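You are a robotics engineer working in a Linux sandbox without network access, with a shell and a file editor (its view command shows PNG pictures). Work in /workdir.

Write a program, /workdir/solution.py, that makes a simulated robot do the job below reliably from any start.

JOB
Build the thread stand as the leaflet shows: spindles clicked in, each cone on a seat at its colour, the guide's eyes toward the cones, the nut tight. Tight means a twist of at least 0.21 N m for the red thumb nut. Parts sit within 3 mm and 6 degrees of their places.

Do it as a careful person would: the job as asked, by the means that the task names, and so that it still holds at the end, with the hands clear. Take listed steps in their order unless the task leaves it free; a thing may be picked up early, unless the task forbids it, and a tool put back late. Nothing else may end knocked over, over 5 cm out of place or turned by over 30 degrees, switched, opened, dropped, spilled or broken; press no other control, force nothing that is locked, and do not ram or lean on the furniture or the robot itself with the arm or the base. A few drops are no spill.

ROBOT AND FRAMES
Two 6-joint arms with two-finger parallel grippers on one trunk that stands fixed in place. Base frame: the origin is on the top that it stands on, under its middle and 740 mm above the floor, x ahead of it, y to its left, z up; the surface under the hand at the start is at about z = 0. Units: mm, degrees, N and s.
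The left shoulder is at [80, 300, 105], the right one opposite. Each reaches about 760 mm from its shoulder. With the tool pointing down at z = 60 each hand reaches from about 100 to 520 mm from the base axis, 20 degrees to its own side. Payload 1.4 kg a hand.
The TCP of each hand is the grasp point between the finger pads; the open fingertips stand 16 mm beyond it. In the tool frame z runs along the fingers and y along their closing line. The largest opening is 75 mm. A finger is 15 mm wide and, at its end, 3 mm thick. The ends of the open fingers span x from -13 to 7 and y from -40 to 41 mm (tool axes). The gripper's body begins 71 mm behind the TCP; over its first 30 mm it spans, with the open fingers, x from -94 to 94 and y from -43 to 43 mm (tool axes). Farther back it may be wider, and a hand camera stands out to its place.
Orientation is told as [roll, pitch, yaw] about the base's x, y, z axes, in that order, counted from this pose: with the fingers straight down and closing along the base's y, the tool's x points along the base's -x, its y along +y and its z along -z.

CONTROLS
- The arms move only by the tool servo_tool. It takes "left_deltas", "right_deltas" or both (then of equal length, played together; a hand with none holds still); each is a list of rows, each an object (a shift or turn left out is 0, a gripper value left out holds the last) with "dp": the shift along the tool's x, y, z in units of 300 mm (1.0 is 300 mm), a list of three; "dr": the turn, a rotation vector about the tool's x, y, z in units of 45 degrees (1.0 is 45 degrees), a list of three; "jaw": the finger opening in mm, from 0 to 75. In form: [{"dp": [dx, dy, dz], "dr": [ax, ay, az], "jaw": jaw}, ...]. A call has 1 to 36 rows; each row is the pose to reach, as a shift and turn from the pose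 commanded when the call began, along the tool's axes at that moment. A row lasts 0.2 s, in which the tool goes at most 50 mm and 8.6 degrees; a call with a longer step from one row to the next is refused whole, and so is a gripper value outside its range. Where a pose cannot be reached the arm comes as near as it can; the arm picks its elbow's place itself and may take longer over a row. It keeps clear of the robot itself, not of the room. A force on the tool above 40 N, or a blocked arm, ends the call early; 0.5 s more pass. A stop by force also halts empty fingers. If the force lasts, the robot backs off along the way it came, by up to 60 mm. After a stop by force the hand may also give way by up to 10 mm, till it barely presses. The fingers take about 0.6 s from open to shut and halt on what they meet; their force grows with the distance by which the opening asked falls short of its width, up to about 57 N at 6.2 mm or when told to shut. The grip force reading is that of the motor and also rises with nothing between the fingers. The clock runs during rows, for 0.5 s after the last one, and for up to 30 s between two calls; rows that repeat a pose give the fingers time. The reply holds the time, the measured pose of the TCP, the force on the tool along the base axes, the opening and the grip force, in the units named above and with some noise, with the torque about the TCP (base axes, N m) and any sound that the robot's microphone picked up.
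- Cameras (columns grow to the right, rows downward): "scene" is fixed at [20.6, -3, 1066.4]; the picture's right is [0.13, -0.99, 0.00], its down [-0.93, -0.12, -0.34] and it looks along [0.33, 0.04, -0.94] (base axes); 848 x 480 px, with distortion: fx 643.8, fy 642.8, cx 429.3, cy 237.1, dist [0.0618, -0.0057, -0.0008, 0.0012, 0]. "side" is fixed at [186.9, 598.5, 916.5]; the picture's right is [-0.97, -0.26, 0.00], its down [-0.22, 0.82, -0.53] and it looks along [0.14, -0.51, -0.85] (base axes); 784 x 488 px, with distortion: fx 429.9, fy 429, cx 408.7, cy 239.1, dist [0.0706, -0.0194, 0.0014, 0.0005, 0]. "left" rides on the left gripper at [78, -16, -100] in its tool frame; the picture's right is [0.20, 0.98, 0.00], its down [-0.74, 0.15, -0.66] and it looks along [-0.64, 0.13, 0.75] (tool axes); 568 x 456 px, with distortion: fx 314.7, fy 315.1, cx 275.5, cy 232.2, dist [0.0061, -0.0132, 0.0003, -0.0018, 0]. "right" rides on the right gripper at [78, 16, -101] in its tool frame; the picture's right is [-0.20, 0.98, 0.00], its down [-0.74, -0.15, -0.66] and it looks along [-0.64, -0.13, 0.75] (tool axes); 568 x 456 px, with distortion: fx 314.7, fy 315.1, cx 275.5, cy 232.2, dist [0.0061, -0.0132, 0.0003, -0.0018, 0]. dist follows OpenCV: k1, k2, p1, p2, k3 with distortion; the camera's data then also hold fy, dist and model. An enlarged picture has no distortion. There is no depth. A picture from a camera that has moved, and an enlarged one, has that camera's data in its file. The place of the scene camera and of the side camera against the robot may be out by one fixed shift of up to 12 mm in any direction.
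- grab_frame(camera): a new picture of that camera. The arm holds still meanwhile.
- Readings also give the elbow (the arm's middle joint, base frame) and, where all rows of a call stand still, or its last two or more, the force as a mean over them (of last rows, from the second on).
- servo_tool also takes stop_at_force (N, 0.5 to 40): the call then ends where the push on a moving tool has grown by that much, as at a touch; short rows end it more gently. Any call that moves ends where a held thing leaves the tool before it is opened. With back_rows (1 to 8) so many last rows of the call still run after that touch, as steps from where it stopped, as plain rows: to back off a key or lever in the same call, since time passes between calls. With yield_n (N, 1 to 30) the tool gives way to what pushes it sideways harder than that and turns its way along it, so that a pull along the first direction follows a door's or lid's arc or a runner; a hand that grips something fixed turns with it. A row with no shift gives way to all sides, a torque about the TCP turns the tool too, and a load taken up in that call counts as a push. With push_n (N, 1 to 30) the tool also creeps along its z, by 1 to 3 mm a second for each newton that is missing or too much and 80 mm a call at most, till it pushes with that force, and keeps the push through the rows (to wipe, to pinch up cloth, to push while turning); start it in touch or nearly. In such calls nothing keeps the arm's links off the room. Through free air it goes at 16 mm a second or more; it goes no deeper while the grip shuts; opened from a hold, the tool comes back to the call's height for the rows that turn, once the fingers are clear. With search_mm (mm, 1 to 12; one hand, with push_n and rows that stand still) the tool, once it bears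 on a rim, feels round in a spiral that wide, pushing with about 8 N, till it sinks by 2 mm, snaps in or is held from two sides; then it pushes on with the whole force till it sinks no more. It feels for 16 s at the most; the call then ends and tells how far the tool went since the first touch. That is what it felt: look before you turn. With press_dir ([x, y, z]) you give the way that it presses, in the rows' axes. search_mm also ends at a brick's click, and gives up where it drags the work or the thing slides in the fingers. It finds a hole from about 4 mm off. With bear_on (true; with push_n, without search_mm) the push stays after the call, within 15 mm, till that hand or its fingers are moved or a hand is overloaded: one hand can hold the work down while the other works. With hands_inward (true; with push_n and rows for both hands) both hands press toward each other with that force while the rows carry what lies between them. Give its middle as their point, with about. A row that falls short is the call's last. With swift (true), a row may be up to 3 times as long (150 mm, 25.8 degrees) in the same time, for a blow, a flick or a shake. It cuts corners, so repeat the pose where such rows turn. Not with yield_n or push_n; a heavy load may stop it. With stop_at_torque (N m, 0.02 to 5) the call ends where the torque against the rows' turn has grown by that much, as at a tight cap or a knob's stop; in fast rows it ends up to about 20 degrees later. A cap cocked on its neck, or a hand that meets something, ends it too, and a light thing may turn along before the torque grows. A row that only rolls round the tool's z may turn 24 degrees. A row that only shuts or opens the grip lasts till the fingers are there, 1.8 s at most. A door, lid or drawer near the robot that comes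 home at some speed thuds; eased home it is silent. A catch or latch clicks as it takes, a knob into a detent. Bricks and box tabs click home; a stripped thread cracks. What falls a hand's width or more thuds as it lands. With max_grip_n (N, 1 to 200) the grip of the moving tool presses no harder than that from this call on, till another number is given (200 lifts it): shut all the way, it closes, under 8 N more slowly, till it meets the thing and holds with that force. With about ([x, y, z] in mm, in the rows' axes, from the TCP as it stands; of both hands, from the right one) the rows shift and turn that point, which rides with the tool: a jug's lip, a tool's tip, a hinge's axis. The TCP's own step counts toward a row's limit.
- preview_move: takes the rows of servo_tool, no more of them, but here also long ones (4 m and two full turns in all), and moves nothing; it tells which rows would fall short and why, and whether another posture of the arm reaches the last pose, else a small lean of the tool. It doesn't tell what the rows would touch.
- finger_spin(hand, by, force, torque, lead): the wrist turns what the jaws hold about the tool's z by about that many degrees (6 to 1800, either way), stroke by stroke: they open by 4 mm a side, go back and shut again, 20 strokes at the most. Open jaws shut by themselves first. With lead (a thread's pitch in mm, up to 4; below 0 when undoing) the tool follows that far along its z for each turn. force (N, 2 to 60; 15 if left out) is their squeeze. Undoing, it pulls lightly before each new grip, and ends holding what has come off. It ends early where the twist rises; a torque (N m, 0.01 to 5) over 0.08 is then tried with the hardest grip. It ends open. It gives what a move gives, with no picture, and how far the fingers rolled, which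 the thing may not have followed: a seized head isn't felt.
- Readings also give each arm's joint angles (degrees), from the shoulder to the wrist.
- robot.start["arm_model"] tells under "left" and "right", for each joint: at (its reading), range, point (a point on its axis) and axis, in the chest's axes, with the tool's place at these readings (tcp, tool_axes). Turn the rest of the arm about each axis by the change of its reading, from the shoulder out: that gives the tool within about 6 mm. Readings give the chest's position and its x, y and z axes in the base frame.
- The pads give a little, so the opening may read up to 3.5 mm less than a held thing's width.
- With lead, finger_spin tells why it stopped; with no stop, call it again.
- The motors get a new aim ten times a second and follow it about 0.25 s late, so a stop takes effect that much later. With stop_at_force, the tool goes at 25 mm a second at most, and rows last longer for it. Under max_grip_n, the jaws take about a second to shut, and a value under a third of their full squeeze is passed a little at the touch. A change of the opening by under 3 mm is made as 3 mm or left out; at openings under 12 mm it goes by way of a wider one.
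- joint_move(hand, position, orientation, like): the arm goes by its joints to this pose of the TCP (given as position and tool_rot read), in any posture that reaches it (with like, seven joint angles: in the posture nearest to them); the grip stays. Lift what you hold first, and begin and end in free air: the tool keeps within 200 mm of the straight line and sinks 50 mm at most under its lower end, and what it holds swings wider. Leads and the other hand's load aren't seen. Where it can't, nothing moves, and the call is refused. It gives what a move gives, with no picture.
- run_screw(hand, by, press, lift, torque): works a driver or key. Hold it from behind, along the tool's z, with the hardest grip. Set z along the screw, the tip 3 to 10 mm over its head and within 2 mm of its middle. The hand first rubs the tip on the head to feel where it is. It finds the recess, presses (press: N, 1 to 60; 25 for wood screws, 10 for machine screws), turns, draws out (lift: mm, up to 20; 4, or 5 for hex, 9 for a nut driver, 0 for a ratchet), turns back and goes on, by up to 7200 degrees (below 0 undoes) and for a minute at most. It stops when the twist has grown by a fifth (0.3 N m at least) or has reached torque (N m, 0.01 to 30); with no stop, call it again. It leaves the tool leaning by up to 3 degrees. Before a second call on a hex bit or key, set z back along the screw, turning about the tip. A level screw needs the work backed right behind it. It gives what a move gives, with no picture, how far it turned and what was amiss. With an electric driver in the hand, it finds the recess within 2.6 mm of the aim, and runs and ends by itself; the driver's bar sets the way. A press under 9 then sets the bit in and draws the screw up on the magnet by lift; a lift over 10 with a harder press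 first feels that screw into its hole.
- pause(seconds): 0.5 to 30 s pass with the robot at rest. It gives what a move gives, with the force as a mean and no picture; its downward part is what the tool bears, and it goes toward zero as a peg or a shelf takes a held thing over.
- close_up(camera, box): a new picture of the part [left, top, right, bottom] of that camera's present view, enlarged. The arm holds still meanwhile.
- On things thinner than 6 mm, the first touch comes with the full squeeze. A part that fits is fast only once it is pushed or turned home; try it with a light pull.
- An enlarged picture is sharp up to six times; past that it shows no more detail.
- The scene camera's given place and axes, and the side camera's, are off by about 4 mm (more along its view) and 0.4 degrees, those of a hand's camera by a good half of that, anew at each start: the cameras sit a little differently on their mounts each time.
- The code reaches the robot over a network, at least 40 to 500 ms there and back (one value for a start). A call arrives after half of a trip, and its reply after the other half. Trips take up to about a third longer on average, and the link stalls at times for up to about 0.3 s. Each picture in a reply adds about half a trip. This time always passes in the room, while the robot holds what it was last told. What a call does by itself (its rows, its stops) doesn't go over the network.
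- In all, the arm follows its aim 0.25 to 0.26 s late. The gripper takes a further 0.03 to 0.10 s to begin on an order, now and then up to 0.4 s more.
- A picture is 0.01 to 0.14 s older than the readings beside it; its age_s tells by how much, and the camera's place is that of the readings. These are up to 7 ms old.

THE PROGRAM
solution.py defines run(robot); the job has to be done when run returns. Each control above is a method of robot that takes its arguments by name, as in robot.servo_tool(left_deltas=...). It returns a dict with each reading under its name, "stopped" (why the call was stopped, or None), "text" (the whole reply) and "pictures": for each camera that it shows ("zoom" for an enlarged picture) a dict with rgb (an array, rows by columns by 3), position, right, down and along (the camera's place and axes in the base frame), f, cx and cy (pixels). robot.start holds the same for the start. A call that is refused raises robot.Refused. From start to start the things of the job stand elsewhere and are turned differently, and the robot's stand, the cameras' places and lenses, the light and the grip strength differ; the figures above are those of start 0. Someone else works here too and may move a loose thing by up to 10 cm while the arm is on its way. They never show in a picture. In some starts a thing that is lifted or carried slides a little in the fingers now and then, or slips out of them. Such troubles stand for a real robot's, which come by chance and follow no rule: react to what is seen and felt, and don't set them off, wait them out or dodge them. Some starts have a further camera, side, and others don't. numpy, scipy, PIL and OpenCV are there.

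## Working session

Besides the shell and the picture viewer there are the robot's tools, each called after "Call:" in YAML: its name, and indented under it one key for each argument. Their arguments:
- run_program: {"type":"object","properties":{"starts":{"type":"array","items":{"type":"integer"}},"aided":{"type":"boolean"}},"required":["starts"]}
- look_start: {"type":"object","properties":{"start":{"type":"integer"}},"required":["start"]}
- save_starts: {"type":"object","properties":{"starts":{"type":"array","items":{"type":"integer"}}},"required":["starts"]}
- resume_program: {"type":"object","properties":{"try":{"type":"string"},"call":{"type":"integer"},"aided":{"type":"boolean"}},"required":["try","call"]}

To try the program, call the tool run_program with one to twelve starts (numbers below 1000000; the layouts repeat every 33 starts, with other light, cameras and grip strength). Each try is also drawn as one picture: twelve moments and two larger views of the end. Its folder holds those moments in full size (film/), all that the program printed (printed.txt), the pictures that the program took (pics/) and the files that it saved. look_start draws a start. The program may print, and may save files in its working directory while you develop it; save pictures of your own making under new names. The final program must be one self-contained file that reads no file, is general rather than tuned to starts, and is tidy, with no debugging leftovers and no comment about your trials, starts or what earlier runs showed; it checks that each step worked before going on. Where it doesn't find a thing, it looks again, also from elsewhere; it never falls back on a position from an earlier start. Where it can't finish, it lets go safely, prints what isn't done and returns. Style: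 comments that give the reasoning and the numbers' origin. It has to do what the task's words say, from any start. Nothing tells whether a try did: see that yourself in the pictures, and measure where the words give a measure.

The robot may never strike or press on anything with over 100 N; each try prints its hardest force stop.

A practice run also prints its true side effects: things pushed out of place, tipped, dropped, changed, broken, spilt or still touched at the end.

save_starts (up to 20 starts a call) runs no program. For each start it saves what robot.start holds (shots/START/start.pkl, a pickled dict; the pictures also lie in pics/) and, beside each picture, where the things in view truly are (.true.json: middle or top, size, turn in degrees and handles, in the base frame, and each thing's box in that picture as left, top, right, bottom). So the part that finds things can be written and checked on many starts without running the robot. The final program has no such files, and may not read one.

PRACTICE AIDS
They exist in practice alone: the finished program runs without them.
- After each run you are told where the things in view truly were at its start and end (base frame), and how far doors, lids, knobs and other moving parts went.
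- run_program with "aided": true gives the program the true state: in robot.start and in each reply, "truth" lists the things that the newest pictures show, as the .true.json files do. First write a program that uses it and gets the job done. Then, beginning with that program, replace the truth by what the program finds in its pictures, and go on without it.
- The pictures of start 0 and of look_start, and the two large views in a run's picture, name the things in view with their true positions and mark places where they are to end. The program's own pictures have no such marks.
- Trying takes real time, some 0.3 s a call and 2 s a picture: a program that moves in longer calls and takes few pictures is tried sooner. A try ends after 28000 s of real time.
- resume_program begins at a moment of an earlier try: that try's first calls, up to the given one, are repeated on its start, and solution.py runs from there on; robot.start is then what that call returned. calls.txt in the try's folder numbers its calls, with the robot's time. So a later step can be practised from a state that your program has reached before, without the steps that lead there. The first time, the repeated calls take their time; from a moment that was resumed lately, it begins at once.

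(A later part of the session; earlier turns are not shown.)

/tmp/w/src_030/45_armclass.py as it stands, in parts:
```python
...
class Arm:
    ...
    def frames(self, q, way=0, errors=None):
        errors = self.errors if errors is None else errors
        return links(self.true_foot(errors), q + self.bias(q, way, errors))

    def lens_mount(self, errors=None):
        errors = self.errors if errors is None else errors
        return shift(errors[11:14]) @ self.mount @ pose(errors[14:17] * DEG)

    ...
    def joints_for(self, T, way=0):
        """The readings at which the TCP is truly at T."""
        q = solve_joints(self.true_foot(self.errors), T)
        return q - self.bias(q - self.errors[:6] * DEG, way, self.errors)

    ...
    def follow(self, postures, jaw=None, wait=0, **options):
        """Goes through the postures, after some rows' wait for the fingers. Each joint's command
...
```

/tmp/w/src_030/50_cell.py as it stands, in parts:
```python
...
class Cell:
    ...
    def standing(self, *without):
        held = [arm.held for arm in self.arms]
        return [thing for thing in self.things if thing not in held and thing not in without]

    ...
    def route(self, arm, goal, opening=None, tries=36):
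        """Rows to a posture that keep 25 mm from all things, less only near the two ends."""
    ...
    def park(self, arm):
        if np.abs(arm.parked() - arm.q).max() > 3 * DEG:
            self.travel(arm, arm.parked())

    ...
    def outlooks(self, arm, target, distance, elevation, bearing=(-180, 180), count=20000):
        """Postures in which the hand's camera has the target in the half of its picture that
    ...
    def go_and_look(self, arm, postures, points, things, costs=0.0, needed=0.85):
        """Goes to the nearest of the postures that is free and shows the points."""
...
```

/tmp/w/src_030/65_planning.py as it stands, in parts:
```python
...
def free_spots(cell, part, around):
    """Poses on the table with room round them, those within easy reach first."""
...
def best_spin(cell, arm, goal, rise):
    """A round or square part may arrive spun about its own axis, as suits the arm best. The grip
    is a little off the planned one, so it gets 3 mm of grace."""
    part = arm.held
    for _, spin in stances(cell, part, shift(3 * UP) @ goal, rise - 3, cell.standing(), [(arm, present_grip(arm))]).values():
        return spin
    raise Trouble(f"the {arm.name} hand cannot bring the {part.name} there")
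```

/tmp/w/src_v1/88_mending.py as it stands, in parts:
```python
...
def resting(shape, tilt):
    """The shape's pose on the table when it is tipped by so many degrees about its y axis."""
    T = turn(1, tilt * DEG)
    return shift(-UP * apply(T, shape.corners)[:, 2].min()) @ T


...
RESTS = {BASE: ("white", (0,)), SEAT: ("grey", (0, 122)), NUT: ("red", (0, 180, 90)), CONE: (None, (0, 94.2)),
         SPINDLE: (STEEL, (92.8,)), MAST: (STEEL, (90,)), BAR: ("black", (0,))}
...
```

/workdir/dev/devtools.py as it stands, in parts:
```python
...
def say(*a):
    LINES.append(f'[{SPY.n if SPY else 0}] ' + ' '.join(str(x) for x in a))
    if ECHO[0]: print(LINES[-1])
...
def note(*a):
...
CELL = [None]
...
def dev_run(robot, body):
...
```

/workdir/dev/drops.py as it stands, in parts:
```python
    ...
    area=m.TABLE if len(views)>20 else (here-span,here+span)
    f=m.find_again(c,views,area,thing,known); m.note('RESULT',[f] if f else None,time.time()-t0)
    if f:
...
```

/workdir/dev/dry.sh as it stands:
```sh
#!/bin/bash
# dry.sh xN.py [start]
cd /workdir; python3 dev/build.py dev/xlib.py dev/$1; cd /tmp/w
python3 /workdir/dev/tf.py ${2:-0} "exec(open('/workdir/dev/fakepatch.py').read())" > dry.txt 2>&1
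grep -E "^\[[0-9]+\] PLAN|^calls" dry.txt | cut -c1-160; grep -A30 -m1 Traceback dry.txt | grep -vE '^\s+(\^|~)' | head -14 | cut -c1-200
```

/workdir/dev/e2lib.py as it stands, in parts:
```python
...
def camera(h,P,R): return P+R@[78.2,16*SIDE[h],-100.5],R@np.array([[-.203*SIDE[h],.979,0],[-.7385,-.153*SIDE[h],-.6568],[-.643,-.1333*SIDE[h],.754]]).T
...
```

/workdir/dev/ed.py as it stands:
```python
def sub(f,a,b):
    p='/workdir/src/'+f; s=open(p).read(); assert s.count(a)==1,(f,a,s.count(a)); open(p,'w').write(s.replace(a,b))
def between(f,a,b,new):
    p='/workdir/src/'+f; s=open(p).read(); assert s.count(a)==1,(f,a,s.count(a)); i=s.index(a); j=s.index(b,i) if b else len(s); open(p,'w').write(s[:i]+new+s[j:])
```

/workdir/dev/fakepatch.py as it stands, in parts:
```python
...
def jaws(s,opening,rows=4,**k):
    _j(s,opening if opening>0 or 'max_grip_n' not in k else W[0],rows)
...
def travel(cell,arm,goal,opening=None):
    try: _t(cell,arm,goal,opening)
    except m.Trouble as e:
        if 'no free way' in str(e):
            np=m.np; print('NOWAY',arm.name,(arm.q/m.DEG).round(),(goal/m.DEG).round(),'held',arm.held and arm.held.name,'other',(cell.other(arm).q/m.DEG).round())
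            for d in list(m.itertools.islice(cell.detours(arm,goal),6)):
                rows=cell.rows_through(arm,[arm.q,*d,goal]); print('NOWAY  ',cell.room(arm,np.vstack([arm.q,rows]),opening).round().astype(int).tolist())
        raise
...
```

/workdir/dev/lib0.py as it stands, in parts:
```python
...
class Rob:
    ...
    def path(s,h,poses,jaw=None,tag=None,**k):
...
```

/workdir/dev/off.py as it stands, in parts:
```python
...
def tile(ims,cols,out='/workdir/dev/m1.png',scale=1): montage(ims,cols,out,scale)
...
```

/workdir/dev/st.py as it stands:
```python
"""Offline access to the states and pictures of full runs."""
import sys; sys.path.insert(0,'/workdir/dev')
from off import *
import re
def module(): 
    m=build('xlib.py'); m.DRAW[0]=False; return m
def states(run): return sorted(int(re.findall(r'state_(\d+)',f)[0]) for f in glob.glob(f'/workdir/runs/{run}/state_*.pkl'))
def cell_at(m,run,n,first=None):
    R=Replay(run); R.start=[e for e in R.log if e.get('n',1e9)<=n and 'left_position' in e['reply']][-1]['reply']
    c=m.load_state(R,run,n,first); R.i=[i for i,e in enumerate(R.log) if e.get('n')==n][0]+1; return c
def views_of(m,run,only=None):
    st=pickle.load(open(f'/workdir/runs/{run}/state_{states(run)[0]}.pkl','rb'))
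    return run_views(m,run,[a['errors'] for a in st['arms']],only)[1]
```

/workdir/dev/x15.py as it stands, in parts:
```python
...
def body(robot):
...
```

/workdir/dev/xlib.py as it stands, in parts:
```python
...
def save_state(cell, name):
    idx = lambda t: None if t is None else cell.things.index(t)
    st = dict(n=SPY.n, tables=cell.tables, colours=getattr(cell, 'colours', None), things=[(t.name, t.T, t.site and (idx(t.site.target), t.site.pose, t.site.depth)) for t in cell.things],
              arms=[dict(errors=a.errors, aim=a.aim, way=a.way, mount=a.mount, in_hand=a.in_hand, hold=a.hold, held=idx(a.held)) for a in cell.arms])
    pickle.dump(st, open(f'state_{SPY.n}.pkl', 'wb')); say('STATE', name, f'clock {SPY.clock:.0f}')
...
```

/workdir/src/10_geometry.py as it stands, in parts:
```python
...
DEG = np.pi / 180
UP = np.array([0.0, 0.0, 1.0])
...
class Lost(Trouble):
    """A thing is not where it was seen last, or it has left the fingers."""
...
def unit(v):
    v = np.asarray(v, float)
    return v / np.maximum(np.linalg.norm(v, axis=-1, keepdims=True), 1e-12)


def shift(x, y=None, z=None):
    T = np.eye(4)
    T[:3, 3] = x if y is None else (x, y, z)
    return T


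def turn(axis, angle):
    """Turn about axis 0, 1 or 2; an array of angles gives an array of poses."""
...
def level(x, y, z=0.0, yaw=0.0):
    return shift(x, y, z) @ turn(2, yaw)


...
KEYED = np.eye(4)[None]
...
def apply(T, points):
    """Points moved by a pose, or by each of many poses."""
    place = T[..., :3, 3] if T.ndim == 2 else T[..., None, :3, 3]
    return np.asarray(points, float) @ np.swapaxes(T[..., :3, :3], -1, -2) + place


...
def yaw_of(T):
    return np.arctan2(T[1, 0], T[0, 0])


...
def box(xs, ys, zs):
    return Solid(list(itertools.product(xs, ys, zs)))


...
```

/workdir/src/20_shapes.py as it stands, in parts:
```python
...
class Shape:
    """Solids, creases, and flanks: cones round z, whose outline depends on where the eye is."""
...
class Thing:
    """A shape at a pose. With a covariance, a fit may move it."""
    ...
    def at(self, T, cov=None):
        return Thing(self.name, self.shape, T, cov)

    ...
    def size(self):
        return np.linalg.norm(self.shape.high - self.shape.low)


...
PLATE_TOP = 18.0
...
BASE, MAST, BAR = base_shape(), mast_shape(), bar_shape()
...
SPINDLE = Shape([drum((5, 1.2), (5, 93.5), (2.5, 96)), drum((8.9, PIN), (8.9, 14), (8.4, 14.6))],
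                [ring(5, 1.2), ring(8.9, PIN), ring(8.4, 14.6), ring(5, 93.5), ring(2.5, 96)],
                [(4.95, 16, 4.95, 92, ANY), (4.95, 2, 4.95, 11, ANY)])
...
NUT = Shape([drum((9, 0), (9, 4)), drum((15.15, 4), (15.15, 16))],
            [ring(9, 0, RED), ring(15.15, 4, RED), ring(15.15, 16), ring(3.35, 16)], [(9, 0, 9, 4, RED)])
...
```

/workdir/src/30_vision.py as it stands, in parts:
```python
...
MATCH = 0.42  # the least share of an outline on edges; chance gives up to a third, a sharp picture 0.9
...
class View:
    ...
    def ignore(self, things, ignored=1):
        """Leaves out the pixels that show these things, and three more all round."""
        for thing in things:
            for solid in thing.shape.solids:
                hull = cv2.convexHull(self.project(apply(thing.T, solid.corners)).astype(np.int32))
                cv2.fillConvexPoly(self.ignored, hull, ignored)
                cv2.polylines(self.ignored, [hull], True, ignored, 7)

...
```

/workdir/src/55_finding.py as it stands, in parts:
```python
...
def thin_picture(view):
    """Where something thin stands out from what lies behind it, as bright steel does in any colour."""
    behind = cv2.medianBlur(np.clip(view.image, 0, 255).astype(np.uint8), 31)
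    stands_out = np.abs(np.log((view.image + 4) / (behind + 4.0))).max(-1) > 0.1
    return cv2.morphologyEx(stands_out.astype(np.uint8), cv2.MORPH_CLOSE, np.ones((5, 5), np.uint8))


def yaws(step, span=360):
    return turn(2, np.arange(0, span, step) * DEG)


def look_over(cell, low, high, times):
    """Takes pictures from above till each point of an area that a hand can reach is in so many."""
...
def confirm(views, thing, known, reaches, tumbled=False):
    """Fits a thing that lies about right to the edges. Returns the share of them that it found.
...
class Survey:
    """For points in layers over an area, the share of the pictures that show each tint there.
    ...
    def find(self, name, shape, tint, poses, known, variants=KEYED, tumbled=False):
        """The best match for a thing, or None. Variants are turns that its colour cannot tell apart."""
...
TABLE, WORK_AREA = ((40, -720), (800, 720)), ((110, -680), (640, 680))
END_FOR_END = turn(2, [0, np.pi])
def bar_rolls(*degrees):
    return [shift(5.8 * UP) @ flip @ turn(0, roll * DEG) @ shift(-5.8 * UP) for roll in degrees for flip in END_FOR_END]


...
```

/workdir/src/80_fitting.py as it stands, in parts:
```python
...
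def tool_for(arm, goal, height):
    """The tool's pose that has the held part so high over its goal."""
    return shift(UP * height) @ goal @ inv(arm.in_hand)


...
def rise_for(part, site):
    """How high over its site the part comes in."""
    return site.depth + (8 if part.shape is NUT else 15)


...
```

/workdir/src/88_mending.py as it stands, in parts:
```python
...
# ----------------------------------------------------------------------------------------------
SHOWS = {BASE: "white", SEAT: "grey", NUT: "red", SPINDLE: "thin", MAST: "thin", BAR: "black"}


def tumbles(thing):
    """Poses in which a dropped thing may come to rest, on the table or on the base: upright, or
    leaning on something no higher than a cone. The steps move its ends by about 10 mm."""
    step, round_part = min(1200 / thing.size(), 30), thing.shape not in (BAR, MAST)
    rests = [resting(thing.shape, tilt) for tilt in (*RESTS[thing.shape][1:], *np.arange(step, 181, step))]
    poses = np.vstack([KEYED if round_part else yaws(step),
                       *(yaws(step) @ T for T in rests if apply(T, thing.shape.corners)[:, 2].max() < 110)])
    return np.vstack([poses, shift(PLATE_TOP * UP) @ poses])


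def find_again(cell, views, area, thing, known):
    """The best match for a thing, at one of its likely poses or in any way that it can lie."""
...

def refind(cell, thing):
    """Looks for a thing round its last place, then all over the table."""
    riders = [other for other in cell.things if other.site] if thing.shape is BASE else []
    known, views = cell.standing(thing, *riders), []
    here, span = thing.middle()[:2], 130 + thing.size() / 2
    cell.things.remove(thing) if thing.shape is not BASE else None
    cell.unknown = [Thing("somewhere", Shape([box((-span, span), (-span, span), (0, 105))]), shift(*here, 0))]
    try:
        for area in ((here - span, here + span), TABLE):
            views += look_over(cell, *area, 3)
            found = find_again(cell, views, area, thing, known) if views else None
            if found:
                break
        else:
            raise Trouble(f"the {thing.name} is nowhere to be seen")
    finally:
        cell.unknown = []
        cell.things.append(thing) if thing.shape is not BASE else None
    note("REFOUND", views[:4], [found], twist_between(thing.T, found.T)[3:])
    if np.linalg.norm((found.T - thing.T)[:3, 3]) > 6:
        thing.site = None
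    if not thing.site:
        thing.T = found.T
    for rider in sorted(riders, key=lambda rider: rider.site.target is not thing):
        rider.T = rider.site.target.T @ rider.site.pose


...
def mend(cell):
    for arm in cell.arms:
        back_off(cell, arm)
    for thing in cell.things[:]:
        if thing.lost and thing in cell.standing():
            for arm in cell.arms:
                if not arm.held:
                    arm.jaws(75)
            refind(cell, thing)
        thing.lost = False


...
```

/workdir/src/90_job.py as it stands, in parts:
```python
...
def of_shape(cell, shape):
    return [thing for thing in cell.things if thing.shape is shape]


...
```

```bash
cd /workdir; grep -A24 -E "^== (3|4) " /tmp/w/o47.txt | cut -c1-130 | head -30; cat > /tmp/w/d2.py <<'EOF'
import sys; sys.path.insert(0,'/workdir/dev')
from st import *
m=module(); run='031_start47'; ims=[]
for n,s in ((241,242),(334,335)):
    views=list(views_of(m,run,set(range(n+1,n+22))).values())[:6]; c=cell_at(m,run,s)
    known=[t for t in c.things if not(t.name=='spindle' and t.T[2,3]>40)]
    top = m.Thing("top", m.Shape([m.box((-170, 170), (-46, 50), (17, 18))]), known[0].T)
    for view in views:
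        view.ignore(known[:1]); view.ignore([top], 0); view.ignore(known[1:] + [arm.body()[-1] for arm in c.arms])
        im=view.rgb[...,::-1].astype(float); im[view.ignored>0]*=0.5; t=(m.thin_picture(view)>0)&(view.ignored==0); im[t]=im[t]*.5+(0,0,127); ims.append(im.astype(np.uint8))
tile(ims,4,scale=0.75)
EOF
python3 /tmp/w/d2.py
```

```text
== 3 spindle carry [ 465.51 -439.09   59.68] 7
[0] likely <spindle [ 467.3 -439.4   60.4] lean 1.2 yaw -85.5 sup 0.28/241> 0.31
[0] candidate <spindle [ 302.6 -306.7   11.2] lean 3.8 yaw -66.3 sup 0.18/38> 0.70 0.29
[0] candidate <spindle [ 322.5 -279.9  106.2] lean 165.9 yaw 113.5 sup 0.11/32> 0.70 0.15
[0] candidate <spindle [ 426.1 -265.6    3.6] lean 58.7 yaw -102.8 sup 0.10/20> 0.54 0.30
[0] candidate <spindle [ 413.8 -355.3   38.4] lean 110.1 yaw 75.4 sup 0.12/41> 0.54 0.21
[0] candidate <spindle [ 423.6 -355.4   17.3] lean 97.6 yaw -94.7 sup 0.47/59> 0.52 0.29
[0] candidate <spindle [ 424.  -258.2    6.4] lean 78.3 yaw 86.3 sup 0.49/43> 0.52 0.36
[0] candidate <spindle [ 389.8 -401.8    8.9] lean 72.4 yaw 171.0 sup 0.19/41> 0.48 0.22
[0] candidate <spindle [ 297.7 -382.4   53.4] lean 111.9 yaw -8.5 sup 0.05/19> 0.48 0.11
[0] candidate <spindle [ 468.1 -596.9   12.5] lean 15.1 yaw 146.4 sup 0.00/0> 0.43 0.00
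[0] candidate <spindle [ 441.4 -584.5   87. ] lean 153.4 yaw -31.7 sup 0.00/0> 0.43 0.03
[0] RESULT None 18.08
== 4 spindle late [ 390.87 -115.79   66.35] 7
[0] likely <spindle [ 392.1 -115.1   67.5] lean 0.2 yaw -38.4 sup 0.30/163> 0.33
[0] candidate <spindle [ 385.2 -222.8  107.7] lean 160.5 yaw -121.7 sup 0.31/143> 0.66 0.38
[0] candidate <spindle [ 423.3 -213.2   24.5] lean 19.7 yaw 58.5 sup 0.32/119> 0.66 0.35
[0] candidate <spindle [ 433.8 -169.1   77. ] lean 127.5 yaw -45.9 sup 0.23/160> 0.64 0.35
[0] candidate <spindle [ 383.5 -104.8   32. ] lean 73.7 yaw 135.7 sup 0.36/297> 0.64 0.38
[0] candidate <spindle [ 387.8 -109.1   24.4] lean 73.8 yaw -33.8 sup 0.33/288> 0.63 0.40
[0] candidate <spindle [ 437.4 -170.4   72.9] lean 124.6 yaw 136.2 sup 0.20/152> 0.63 0.36
[0] candidate <spindle [ 431.2 -271.9   11.7] lean 52.7 yaw 133.4 sup 0.23/107> 0.62 0.33
[0] candidate <spindle [ 395.  -210.1   64.1] lean 121.5 yaw -44.4 sup 0.29/138> 0.62 0.46
[0] candidate <spindle [353.6 -68.5  86.7] lean 130.7 yaw 125.8 sup 0.26/196> 0.58 0.36
[0] candidate <spindle [ 401.6 -125.8   17.1] lean 47.1 yaw -54.1 sup 0.38/326> 0.58 0.45
[0] RESULT <spindle [ 395.  -210.1   64.1] lean 121.5 yaw -44.4 sup 0.29/138> 21.60
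== 5 spindle lift [ 479.13 -578.86   49.8 ] 5
[0] likely <spindle [ 480.2 -581.3   56.8] lean 0.3 yaw -89.3 sup 0.15/98> 0.16
[0] candidate <spindle [ 503.4 -581.2    8.6] lean 88.8 yaw 23.8 sup 0.56/182> 0.75 0.78
[0] candidate <spindle [ 609.3 -574.6    7.2] lean 82.0 yaw -5.0 sup 0.48/250> 0.75 0.55
```

View /workdir/dev/m1.png

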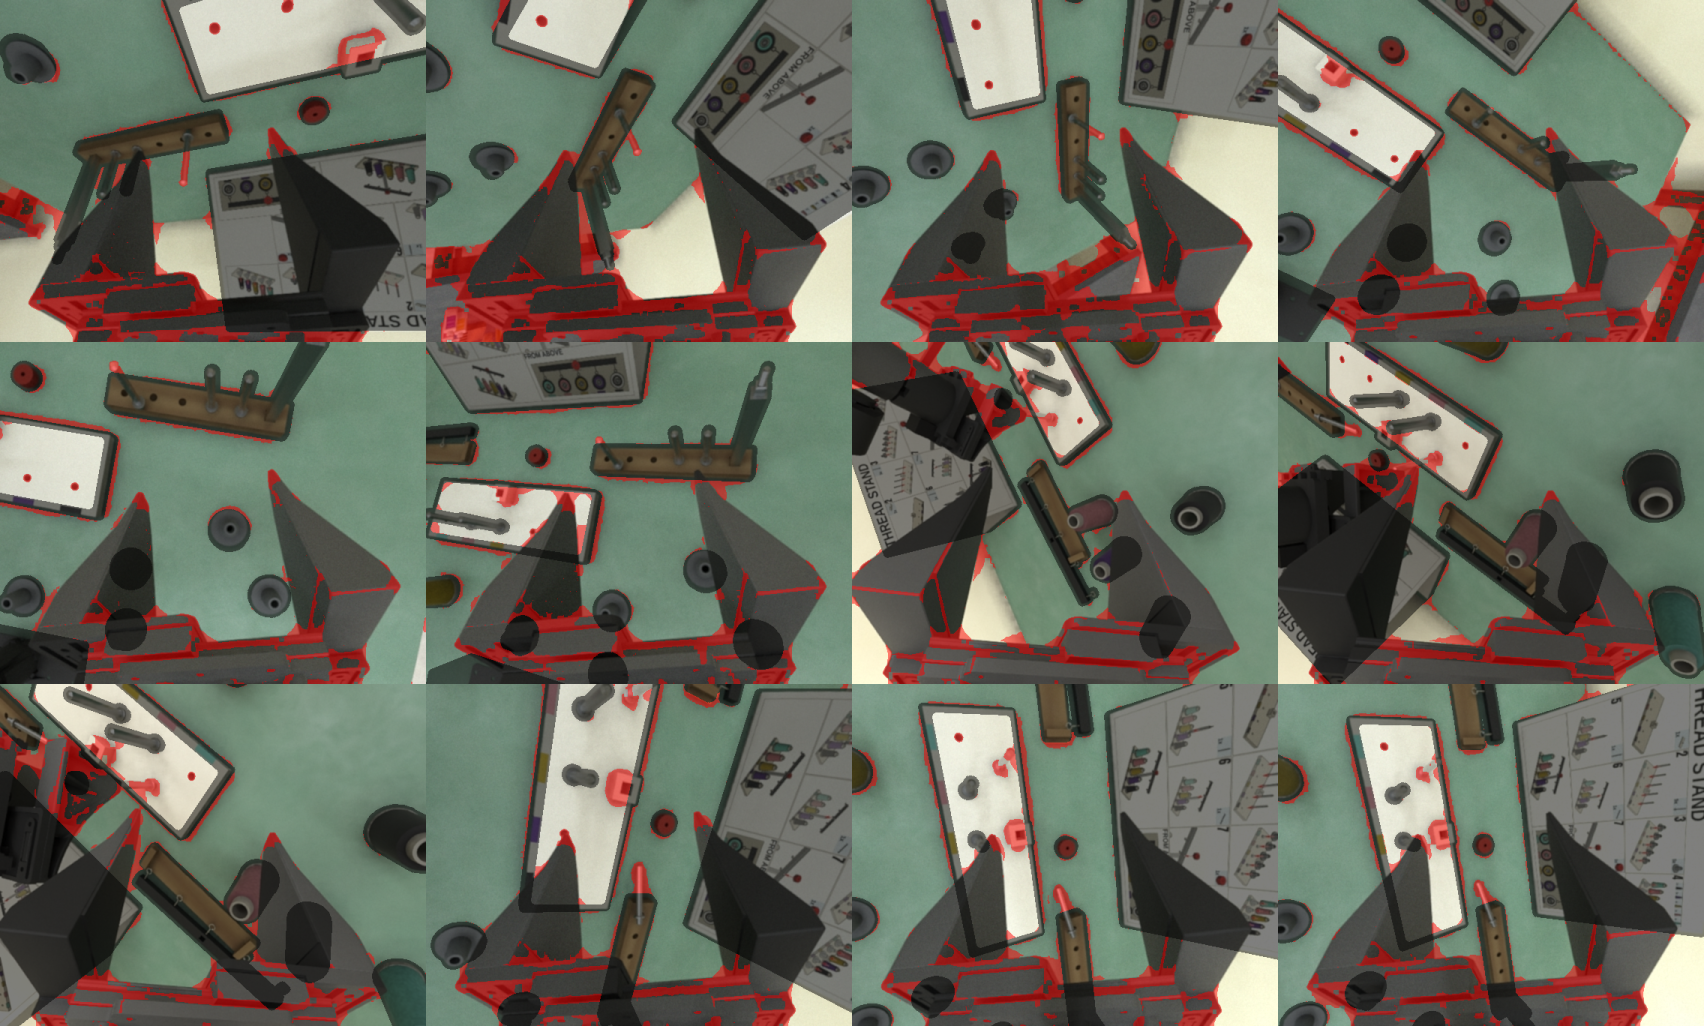

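```bash
cd /workdir; cat > /tmp/w/e1.py <<'EOF'
import sys; sys.path.insert(0,'/workdir/dev')
from ed import *
between('88_mending.py','def tumbles(','def refind','''def tint_of(thing):
    return SHOWS.get(thing.shape, thing.name.split()[0])


def tumbles(thing):
    """Poses in which a dropped thing may come to rest, on the table or on the base: upright, or
    leaning on something no higher than a cone. The steps move its ends by about 10 mm."""
    step, round_part = min(1200 / thing.size(), 30), thing.shape not in (BAR, MAST)
    tilts = (*RESTS[thing.shape][1:], *np.arange(step, 90 if thing.shape is BAR else 181, step))
    rests = [T for T in (resting(thing.shape, tilt) for tilt in tilts) if apply(T, thing.shape.corners)[:, 2].max() < 110]
    poses = np.vstack([KEYED if round_part else yaws(step), *(yaws(step) @ T for T in rests)])
    return np.vstack([poses, shift(PLATE_TOP * UP) @ poses])


def find_nearby(views, thing, known):
    """A thing may be where it was after all, or have dropped straight down and stayed upright."""
    trials = [(T, (4,)) for T in (thing.T, *thing.haunts)]
    trials += [(level(*thing.T[:2, 3], z, yaw_of(thing.T)), (24, 6)) for z in (0, PLATE_TOP + 1)]
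    best, merit = None, 0.58
    for T, reaches in trials:
        match = thing.at(T)
        edges = confirm(views, match, known, reaches)
        note("likely", [match], float(edges))
        if edges > merit and match.support > 0.55 and match.seen > 40:
            best, merit = match, edges + 0.05
    return best


def find_anywhere(cell, views, area, thing, known):
    """The best match for a thing in an area, in any way that it can lie."""
    if thing.shape is BASE:
        return Survey(views, cell.tables, *area).find(thing.name, BASE, "white", yaws(3, 180), known, END_FOR_END)
    # What looks alike is left out. For bright steel, that is all but the base's plain top.
    tint, views = tint_of(thing), [copy.deepcopy(view) for view in views]
    for view in views:
        if tint == "thin":
            view.ignore([known[0], *(arm.body()[-1] for arm in cell.arms)])
            view.ignore([Thing("top", PLAIN_TOP, known[0].T)], 0)
        view.ignore([other for other in known[1:] if tint in ("thin", tint_of(other))])
    # Colour tells neither which end of a rod is which, nor on which face a square one lies.
    upended = [shift(0, 0, thing.shape.high[2] * k) @ turn(1, k * np.pi) for k in (0, 1)]
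    variants = {BAR: bar_rolls(0, 90, -90), SPINDLE: upended, NUT: upended,
                MAST: [T @ roll for T in upended for roll in yaws(45, 90)]}.get(thing.shape, KEYED)
    return Survey(views, cell.tables, *area).find(thing.name, thing.shape, tint, tumbles(thing), known, variants, True)


''')
sub('88_mending.py','copy.deepcopy(view) for view in views]','view.fresh() for view in views]')
sub('88_mending.py','''BAR: "black"}
''','''BAR: "black"}
PLAIN_TOP = Shape([box((-170, 170), (-46, 50), (PLATE_TOP - 1, PLATE_TOP))])
''')
sub('88_mending.py','''    tint, views = tint_of(thing), [view.fresh() for view in views]
    for view in views:
''','''    tint = tint_of(thing)
    for view in views:
''')
sub('88_mending.py','''            views += look_over(cell, *area, 3)
            found = find_again(cell, views, area, thing, known) if views else None
''','''            views = look_over(cell, *area, 4 if area is not TABLE else 3)
            found = views and (find_nearby(views, thing, known) or find_anywhere(cell, views, area, thing, known))
''')
sub('88_mending.py','known, views = cell.standing(thing, *riders), []','known = cell.standing(thing, *riders)')
EOF
python3 /tmp/w/e1.py; sed -i 's/f=m.find_again(c,views,area,thing,known)/f=m.find_nearby(views,thing,known) or m.find_anywhere(c,views,area,thing,known)/' dev/drops.py
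export OMP_NUM_THREADS=1; (python3 dev/drops.py 031_start36 > /tmp/w/o36.txt 2>&1 &  python3 dev/drops.py 031_start47 > /tmp/w/o47.txt 2>&1; wait); grep -E "==|RESULT|Error|likely.* 0.[5-9].$" /tmp/w/o36.txt /tmp/w/o47.txt -h | cut -c1-150
```

```text
== 0 seat lift [ 337.52 -450.66   48.42] 7
[0] likely <seat [ 338.5 -450.6    0.1] lean 0.0 yaw -0.2 sup 0.82/686> 0.81
[0] likely <seat [ 335.6 -442.    18.9] lean 0.0 yaw -0.2 sup 0.38/309> 0.64
[0] RESULT <seat [ 338.5 -450.6    0.1] lean 0.0 yaw -0.2 sup 0.82/686> 1.98
== 1 teal cone lift [326.91 318.49  35.05] 9
[0] likely <teal cone [327.8 317.2   0.7] lean 0.0 yaw 3.9 sup 0.57/1103> 0.81
[0] likely <teal cone [324.  327.   18.7] lean 0.0 yaw -15.3 sup 0.37/683> 0.57
[0] RESULT <teal cone [327.8 317.2   0.7] lean 0.0 yaw 3.9 sup 0.57/1103> 3.70
== 2 nut carry [ 450.59 -208.    110.19] 6
[0] RESULT <nut [ 499.3 -223.4    0.1] lean 0.5 yaw 0.0 sup 0.75/352> 5.27
== 3 spindle carry [ 482.18 -362.59   64.18] 7
[0] likely <spindle [ 480.7 -361.3   -0.1] lean 0.0 yaw -83.6 sup 0.74/619> 0.71
[0] likely <spindle [ 470.3 -364.    19. ] lean 0.0 yaw -96.0 sup 0.44/363> 0.54
[0] RESULT <spindle [ 480.7 -361.3   -0.1] lean 0.0 yaw -83.6 sup 0.74/619> 2.29
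== 4 spindle late [ 318.91 -368.16   56.87] 7
[0] RESULT <spindle [ 334.8 -370.2    9.4] lean 92.3 yaw 174.2 sup 0.54/452> 18.59
== 5 spindle lift [ 481.01 -572.07   49.68] 7
[0] RESULT <spindle [ 627.4 -465.8    8.7] lean 89.0 yaw 100.4 sup 0.55/321> 16.91
== 6 seat late [ 278.   -326.03  138.77] 7
[0] likely <seat [ 277.2 -321.7    0.1] lean 0.0 yaw 62.9 sup 0.36/149> 0.53
[0] likely <seat [ 278.1 -326.4   18.3] lean 0.0 yaw 63.7 sup 0.71/667> 0.77
[0] RESULT <seat [ 278.1 -326.4   18.3] lean 0.0 yaw 63.7 sup 0.71/667> 1.93
== 7 seat carry [ 287.94 -570.99  122.48] 6
[0] likely <seat [ 292.  -566.9    0. ] lean 0.0 yaw 16.8 sup 0.78/672> 0.82
[0] RESULT <seat [ 292.  -566.9    0. ] lean 0.0 yaw 16.8 sup 0.78/672> 1.49
== 8 pink cone late [ 320.06 -236.13  121.8 ] 9
[0] likely <pink cone [ 321.9 -236.9    0. ] lean 0.0 yaw -39.5 sup 0.38/467> 0.63
[0] likely <pink cone [ 320.3 -236.1   17.7] lean 0.0 yaw -57.8 sup 0.83/1209> 0.83
[0] RESULT <pink cone [ 320.3 -236.1   17.7] lean 0.0 yaw -57.8 sup 0.83/1209> 4.34
== 9 yellow cone carry [211.72  10.58  86.55] 9
[0] RESULT <yellow cone [149.5  23.3  28.8] lean 96.4 yaw 63.6 sup 0.67/703> 26.40
== 10 mast lift [ 481.62 -615.93   52.56] 7
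[0] RESULT <mast [ 508.5 -608.2   25.8] lean 96.4 yaw 92.3 sup 0.66/498> 62.22
== 11 bar lift [ 408.17 -201.24   38.66] 13
[0] likely <bar [ 405.2 -197.     3.7] lean 1.0 yaw 79.4 sup 0.71/2286> 0.68
[0] likely <bar [ 401.7 -198.6    8.7] lean 2.0 yaw 79.2 sup 0.47/1515> 0.56
[0] RESULT <bar [ 405.2 -197.     3.7] lean 1.0 yaw 79.4 sup 0.71/2286> 5.69
== 0 seat lift [ 306.89 -595.77   46.3 ] 6
[0] likely <seat [ 316.8 -591.7    0.2] lean 0.0 yaw 0.1 sup 0.85/697> 0.82
[0] likely <seat [ 313.7 -575.4   19. ] lean 0.0 yaw 0.1 sup 0.35/287> 0.52
[0] RESULT <seat [ 316.8 -591.7    0.2] lean 0.0 yaw 0.1 sup 0.85/697> 1.78
== 1 teal cone lift [375.74 305.86  47.68] 8
[0] likely <teal cone [377.4 306.7   0.8] lean 0.0 yaw 18.7 sup 0.78/1311> 0.81
[0] likely <teal cone [368.  298.2  18.9] lean 0.0 yaw 3.0 sup 0.35/576> 0.64
[0] RESULT <teal cone [377.4 306.7   0.8] lean 0.0 yaw 18.7 sup 0.78/1311> 2.92
== 2 nut carry [ 492.87 -257.75   68.07] 5
[0] likely <nut [ 492.2 -256.3    0.2] lean 0.0 yaw -0.3 sup 0.88/276> 0.84
[0] likely <nut [ 474.1 -257.7   18.9] lean 0.0 yaw -0.3 sup 0.42/131> 0.64
[0] RESULT <nut [ 492.2 -256.3    0.2] lean 0.0 yaw -0.3 sup 0.88/276> 1.05
== 3 spindle carry [ 465.51 -439.09   59.68] 7
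[0] likely <spindle [ 468.  -439.7   19.7] lean 0.0 yaw -75.3 sup 0.66/651> 0.67
[0] RESULT <spindle [ 468.  -439.7   19.7] lean 0.0 yaw -75.3 sup 0.66/651> 2.52
== 4 spindle late [ 390.87 -115.79   66.35] 7
[0] likely <spindle [ 392.2 -115.1   -0. ] lean 0.0 yaw -60.6 sup 0.60/280> 0.60
[0] likely <spindle [ 392.3 -114.9   19.2] lean 0.0 yaw -30.8 sup 0.74/521> 0.68
[0] RESULT <spindle [ 392.3 -114.9   19.2] lean 0.0 yaw -30.8 sup 0.74/521> 2.73
== 5 spindle lift [ 479.13 -578.86   49.8 ] 5
[0] RESULT <spindle [ 503.4 -581.2    8.6] lean 88.8 yaw 23.8 sup 0.56/182> 14.30
== 6 seat late [ 393.66 -228.3   138.45] 7
[0] RESULT <seat [ 386.7 -236.5   19.5] lean 11.0 yaw 59.6 sup 0.40/238> 10.01
== 7 seat carry [ 247.92 -440.79  115.74] 8
[0] likely <seat [ 248.  -443.6    0.1] lean 0.0 yaw 5.3 sup 0.86/1060> 0.86
[0] likely <seat [ 245.6 -445.8   19. ] lean 0.0 yaw 5.4 sup 0.30/369> 0.63
[0] RESULT <seat [ 248.  -443.6    0.1] lean 0.0 yaw 5.3 sup 0.86/1060> 2.37
== 8 pink cone late [ 354.27 -122.94  138.3 ] 9
[0] RESULT <pink cone [ 358.2 -117.4   43.5] lean 94.3 yaw -147.7 sup 0.75/803> 24.37
== 9 yellow cone carry [ 221.57 -115.18   78.19] 9
[0] likely <yellow cone [ 221.3 -114.7    0.5] lean 0.0 yaw -13.8 sup 0.77/1101> 0.84
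[0] likely <yellow cone [ 221.9 -115.3   18.7] lean 0.0 yaw -6.7 sup 0.35/479> 0.60
[0] RESULT <yellow cone [ 221.3 -114.7    0.5] lean 0.0 yaw -13.8 sup 0.77/1101> 4.15
== 10 mast lift [ 478.19 -620.3    53.69] 7
[0] RESULT <mast [ 491.5 -625.7   29.3] lean 97.6 yaw -155.5 sup 0.71/398> 62.84
```

```bash
cd /workdir; cat > /tmp/w/e1.py <<'EOF'
import sys; sys.path.insert(0,'/workdir/dev')
from ed import *
between('88_mending.py','def find_anywhere(','def refind','''def look_alikes(thing):
    """Colour tells neither which end of a rod is which, nor on which face a square one lies."""
    upended = [shift(0, 0, thing.shape.high[2] * k) @ turn(1, k * np.pi) for k in (0, 1)]
    return {BAR: bar_rolls(0, 90, -90), SPINDLE: upended, NUT: upended,
            MAST: [T @ roll for T in upended for roll in yaws(45, 90)]}.get(thing.shape, KEYED)


def find_anywhere(cell, views, area, thing, known):
    """The best match for a thing in an area, in any way that it can lie."""
    if thing.shape is BASE:
        return Survey(views, cell.tables, *area).find(thing.name, BASE, "white", yaws(3, 180), known, END_FOR_END)
    # What looks alike is left out. For bright steel, that is all but the base's plain top.
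    tint = tint_of(thing)
    for view in views:
        if tint == "thin":
            view.ignore([known[0], *(arm.body()[-1] for arm in cell.arms)])
            view.ignore([Thing("top", PLAIN_TOP, known[0].T)], 0)
        view.ignore([other for other in known[1:] if tint in ("thin", tint_of(other))])
    match = Survey(views, cell.tables, *area).find(thing.name, thing.shape, tint, tumbles(thing), known,
                                                   look_alikes(thing), True)
    return match and examine(cell, match, known)


def examine(cell, match, known):
    """Enlarged pictures from two sides tell whether a match is true, and which way round it lies."""
    middle, views, points = match.middle(), [], apply(match.T, match.shape.corners[::5])
    arm = min(cell.arms, key=lambda arm: np.linalg.norm(middle - arm.foot[:3, 3]) + 300 * bool(arm.held))
    postures = cell.outlooks(arm, middle, (200, 450), (35, 80))
    sides = unit((arm.frames(postures)[-1] @ arm.lens_mount())[:, :3, 3] - middle)
    for _ in range(2):
        costs = sum(8 * sides @ unit(view.camera.T[:3, 3] - middle) for view in views)
        if cell.go_and_look(arm, postures, points, known, costs):
            views.append(cell.view(arm, middle, match.size() + 30))
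    if not views:
        return match
    ways = [match.at(match.T @ variant) for variant in look_alikes(match)]
    for way in ways:
        confirm(views, way, known, (6, 3), True)
    best = max(ways, key=lambda way: way.support)
    note("examined", ways)
    note("best", views, [best])
    return best if best.support > MATCH else None


''')
sub('88_mending.py','''    note("REFOUND", views[:4]''','''    for arm in cell.arms:
        cell.park(arm)
    note("REFOUND", views[:4]''')
sub('88_mending.py','''    for arm in cell.arms:
        cell.park(arm)
    note("REFOUND", views[:4]''','''    note("REFOUND", views[:4]''')
EOF
python3 /tmp/w/e1.py
cat > dev/x16.py <<'EOF'
_run, ready = run, get_ready
def get_ready(cell):
    CELL[0] = cell; DRAW[0] = False
    cell.colours = ready(cell); DRAW[0] = type(cell.robot.r).__name__ != "Fake"; save_state(cell, 'ready'); return cell.colours
DROPS = {('spindle', 0): 'lift', ('spindle', 2): 'tip', ('seat', 1): 'hover', ('cone', 0): 'tip', ('cone', 3): 'hover', ('mast', 0): 'lift', ('bar', 0): 'carry', ('nut', 0): 'hover'}
_install, _persist = install, persist
def install(cell, arm, site):
    part = arm.held; how = DROPS.pop((part.name.split()[-1], sum(bool(t.site) for t in of_shape(cell, part.shape))), None)
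    if not how: return _install(cell, arm, site)
    goal = site.target.T @ site.pose; goal = goal @ best_spin(cell, arm, goal, rise_for(part, site)); part.haunts.append(goal)
    if how == 'tip':
        for T in itertools.islice(free_spots(cell, part, cell.standing()), 30):
            try:
                T = shift(UP * 35) @ T; T = T @ best_spin(cell, arm, T, 10) @ turn(1, 25 * DEG)
                cell.travel(arm, arm.joints_for(tool_for(arm, T, 0))); break
            except Trouble: pass
    elif how != 'lift':
        rows = cell.route(arm, arm.joints_for(tool_for(arm, goal, rise_for(part, site))))
        arm.follow(rows[:{'carry': len(rows) // 3, 'late': len(rows) * 4 // 5, 'hover': len(rows)}[how]])
    say('DROP', part.name, how, part.T[:3, 3])
    arm.jaws(75, 8); arm.held = None; save_state(cell, 'dropped')
    raise Lost(part, 'was dropped by the test')
def body(robot):
    try: _run(robot)
    finally: print('fitted', sum(bool(t.site) for t in CELL[0].things)); save_state(CELL[0], 'end')
def run(robot): dev_run(robot, body)
EOF
cat >> dev/fakepatch.py <<'EOF'
def look_over(cell,low,high,times): return []
if os.environ.get('DROPFAKE'):
    def refind(cell,thing):
        T=next(m.free_spots(cell,thing,cell.standing(thing))); thing.T=T@m.turn(2,1.)@m.resting(thing.shape,m.RESTS[thing.shape][-1] if thing.shape in (m.SPINDLE,m.MAST,m.CONE) else 0)
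    m.refind=refind
EOF
sed -i '1i import os' dev/fakepatch.py
DROPFAKE=1 dev/dry.sh x16.py 2; grep -E "^Trouble|^Giv|^fitted" /tmp/w/dry.txt
```

```text
[6] PLAN spindle 1.57 [('right', 10, 30)]
[19] PLAN spindle 5.77 [('left', 10, 83), ('right', 10, 30)]
[70] PLAN spindle 0.87 [('right', 10, 20)]
[102] PLAN spindle 5.27 [('right', 10, 50)]
[121] PLAN spindle 5.56 [('left', 10, 83), ('right', 10, 10)]
[168] PLAN spindle 0.70 [('right', 10, 10)]
[198] PLAN spindle 0.62 [('right', 10, 10)]
[227] PLAN seat 2.65 [('right', 25, 30)]
[248] PLAN seat 3.16 [('left', 25, 40)]
[267] PLAN seat 2.44 [('right', 25, 20)]
[291] PLAN seat 1.80 [('right', 25, 10)]
[313] PLAN seat 1.82 [('right', 25, 10)]
[338] PLAN seat 1.85 [('right', 25, 10)]
[364] PLAN black cone 0.38 [('right', 40, 35)]
[379] PLAN black cone 5.12 [('left', 45, 84), ('right', 40, 35)]
[425] PLAN purple cone 1.05 [('left', 40, 45)]
[450] PLAN yellow cone 0.01 [('right', 40, 25)]
[474] PLAN pink cone 0.01 [('right', 40, 25)]
[488] PLAN pink cone 4.07 [('left', 45, 62)]
[519] PLAN teal cone 0.04 [('left', 40, 25)]
[542] PLAN mast 0.94 [('right', 14, 30)]
[557] PLAN mast 4.31 [('left', 14, 75)]
[589] PLAN relay bar 10.11 4.42 ['left'] [360. 180.]
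[605] PLAN bar 2.23 [('right', 20, 35)]
[623] PLAN bar 2.54 [('right', 20, 35)]
[658] PLAN nut 1.55 [('right', 30, 26)]
[672] PLAN nut 2.31 [('left', 30, 32)]
[712] PLAN turn bar 6 [np.float64(1.8), np.float64(1.9), np.float64(2.0)]
calls 733 clock 1315 real 104 cpu 111
[17] TROUBLE the spindle was dropped by the test Traceback (most recent call last):
  File "/workdir/solution.py", line 2427, in persist
    return step(cell, *arguments)
  File "/workdir/solution.py", line 2568, in fit_part
    install(cell, fetch(cell, part, site), site)
  File "/workdir/solution.py", line 2713, in install
    raise Lost(part, 'was dropped by the test')
sol.Lost: the spindle was dropped by the test

[19] PLAN spindle 5.77 [('left', 10, 83), ('right', 10, 30)]
[29] at grip rot[-0.25 -0.47 -0.03] mm[ 2.22 -0.51  3.05]
[30] shut 10.00 0.1 rot[-0.25 -0.47 -0.03] mm[ 2.22 -0.51  3.05]
[31] lifted 10.00 [ 0.4  0.4 -0.6]
[42] at grip rot[ 1.4  -1.15  0.53] mm[-1.01  0.05  7.7 ]
Trouble: the spindle was dropped by the test.
Trouble: the spindle was dropped by the test.
Trouble: the seat was dropped by the test.
Trouble: the black cone was dropped by the test.
Trouble: the pink cone was dropped by the test.
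Trouble: the mast was dropped by the test.
Trouble: the bar was dropped by the test.
Trouble: the nut was dropped by the test.
fitted 18
```

Call:
run_program:
  starts: [57,74]
  aided: true

```text
start 57: the program ran to its end; ended at 699 s after 289 calls; force stops 0; side effects: none; picture: runs/032_start57/film.png
truly, at the start (base frame, mm): thread stand base middle [283.0, -204.0, 20.0], turned -85.0 degrees; grey cone seat middle [284.0, -453.0, 17.0], turned 86.0 degrees; teal thread cone middle [214.0, 309.0, 50.0], turned -158.0 degrees; grey cone seat middle [141.0, -389.0, 17.0], turned 76.0 degrees; pink thread cone middle [420.0, -15.0, 50.0], turned -168.0 degrees; grey cone seat middle [192.0, -661.0, 17.0], turned 144.0 degrees; yellow thread cone middle [152.0, -16.0, 50.0], turned -127.0 degrees; grey cone seat middle [381.0, -440.0, 17.0], turned -89.0 degrees; purple thread cone middle [312.0, 58.0, 50.0], turned 89.0 degrees; grey cone seat middle [391.0, -558.0, 17.0], turned -160.0 degrees; black thread cone middle [277.0, 196.0, 50.0], turned -167.0 degrees; square mast middle [485.0, -615.0, 104.0], turned -90.0 degrees; thread guide bar middle [511.0, 60.0, 20.0], turned 94.0 degrees; steel spindle middle [485.0, -405.0, 57.0], turned 90.0 degrees; steel spindle middle [485.0, -447.0, 57.0], turned 90.0 degrees; steel spindle middle [485.0, -489.0, 57.0], turned 90.0 degrees
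truly, at the end (base frame, mm): thread stand base middle [283.0, -204.0, 20.0], turned -85.0 degrees; grey cone seat middle [284.0, -453.0, 17.0], turned 86.0 degrees; teal thread cone middle [214.0, 309.0, 50.0], turned -158.0 degrees; grey cone seat middle [141.0, -389.0, 17.0], turned 76.0 degrees; pink thread cone middle [420.0, -15.0, 50.0], turned -168.0 degrees; grey cone seat middle [192.0, -661.0, 17.0], turned 144.0 degrees; yellow thread cone middle [152.0, -16.0, 50.0], turned -127.0 degrees; grey cone seat middle [381.0, -440.0, 17.0], turned -89.0 degrees; purple thread cone middle [312.0, 58.0, 50.0], turned 89.0 degrees; grey cone seat middle [391.0, -558.0, 17.0], turned -160.0 degrees; black thread cone middle [277.0, 196.0, 50.0], turned -167.0 degrees; square mast middle [485.0, -615.0, 104.0], turned -90.0 degrees; thread guide bar middle [511.0, 60.0, 20.0], turned 94.0 degrees; steel spindle middle [275.0, -350.0, 55.0], turned 95.0 degrees; steel spindle middle [268.0, -278.0, 55.0], turned 81.0 degrees; steel spindle middle [485.0, -489.0, 57.0], turned 90.0 degrees
Trouble: the spindle was dropped by the test.
Trouble: the spindle is not where it was.
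Trouble: the spindle was dropped by the test.
Trouble: no grip takes the spindle to its place.
Trouble: no grip takes the spindle to its place.
Trouble: no grip takes the spindle to its place.
Trouble: no grip takes the spindle to its place.
Trouble: no grip takes the spindle to its place.
Trouble: no grip takes the spindle to its place.
Trouble: no grip takes the spindle to its place.
Giving up, as no grip takes the spindle to its place. Not done: spindles, seats, cones, mast, bar, nut.
fitted 2
calls 289 clock 699 real 800 cpu 155

start 74: the program ran to its end; ended at 2561 s after 1245 calls; force stops 0; side effects: none; picture: runs/032_start74/film.png
truly, at the start (base frame, mm): thread stand base middle [309.0, -226.0, 20.0], turned 178.0 degrees; grey cone seat middle [276.0, -381.0, 17.0], turned 1.0 degrees; teal thread cone middle [114.0, 79.0, 50.0], turned 49.0 degrees; grey cone seat middle [215.0, -505.0, 17.0], turned 111.0 degrees; pink thread cone middle [378.0, 90.0, 50.0], turned 87.0 degrees; grey cone seat middle [303.0, -604.0, 17.0], turned -74.0 degrees; yellow thread cone middle [288.0, 10.0, 50.0], turned 146.0 degrees; grey cone seat middle [192.0, -411.0, 17.0], turned -160.0 degrees; purple thread cone middle [354.0, 170.0, 50.0], turned 104.0 degrees; grey cone seat middle [328.0, -481.0, 17.0], turned -103.0 degrees; black thread cone middle [198.0, 93.0, 50.0], turned -104.0 degrees; square mast middle [485.0, -615.0, 104.0], turned -90.0 degrees; thread guide bar middle [395.0, 337.0, 6.0], turned -179.0 degrees; steel spindle middle [485.0, -405.0, 57.0], turned 90.0 degrees; steel spindle middle [485.0, -447.0, 57.0], turned 90.0 degrees; steel spindle middle [485.0, -489.0, 57.0], turned 90.0 degrees
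truly, at the end (base frame, mm): thread stand base middle [309.0, -226.0, 20.0], turned 178.0 degrees; grey cone seat middle [454.0, -210.0, 38.0], turned 46.0 degrees; teal thread cone middle [113.0, 80.0, 50.0], turned 50.0 degrees; grey cone seat middle [215.0, -505.0, 17.0], turned 111.0 degrees; pink thread cone middle [378.0, 90.0, 50.0], turned 87.0 degrees; grey cone seat middle [303.0, -604.0, 17.0], turned -74.0 degrees; yellow thread cone middle [288.0, 10.0, 50.0], turned 146.0 degrees; grey cone seat middle [393.0, -212.0, 110.0], turned -88.0 degrees; purple thread cone middle [354.0, 170.0, 50.0], turned 104.0 degrees; grey cone seat middle [328.0, -481.0, 17.0], turned -103.0 degrees; black thread cone middle [199.0, 93.0, 50.0], turned -104.0 degrees; square mast middle [485.0, -615.0, 104.0], turned -90.0 degrees; thread guide bar middle [395.0, 337.0, 6.0], turned -179.0 degrees; steel spindle middle [454.0, -209.0, 55.0], turned 82.0 degrees; steel spindle middle [382.0, -207.0, 55.0], turned 117.0 degrees; steel spindle middle [238.0, -201.0, 55.0], turned 101.0 degrees
Trouble: the spindle was dropped by the test.
Trouble: the spindle has not clicked in.
Trouble: the spindle was dropped by the test.
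Trouble: the seat was dropped by the test.
Trouble: the seat is nowhere to be seen.
Trouble: the seat is nowhere to be seen.
Trouble: the seat is nowhere to be seen.
Trouble: the seat is nowhere to be seen.
Trouble: the seat is nowhere to be seen.
Trouble: the seat is nowhere to be seen.
Trouble: the seat is nowhere to be seen.
Trouble: the seat is nowhere to be seen.
Giving up, as the seat is nowhere to be seen. Not done: seats, cones, mast, bar, nut.
fitted 6
calls 1245 clock 2561 real 2849 cpu 474
```

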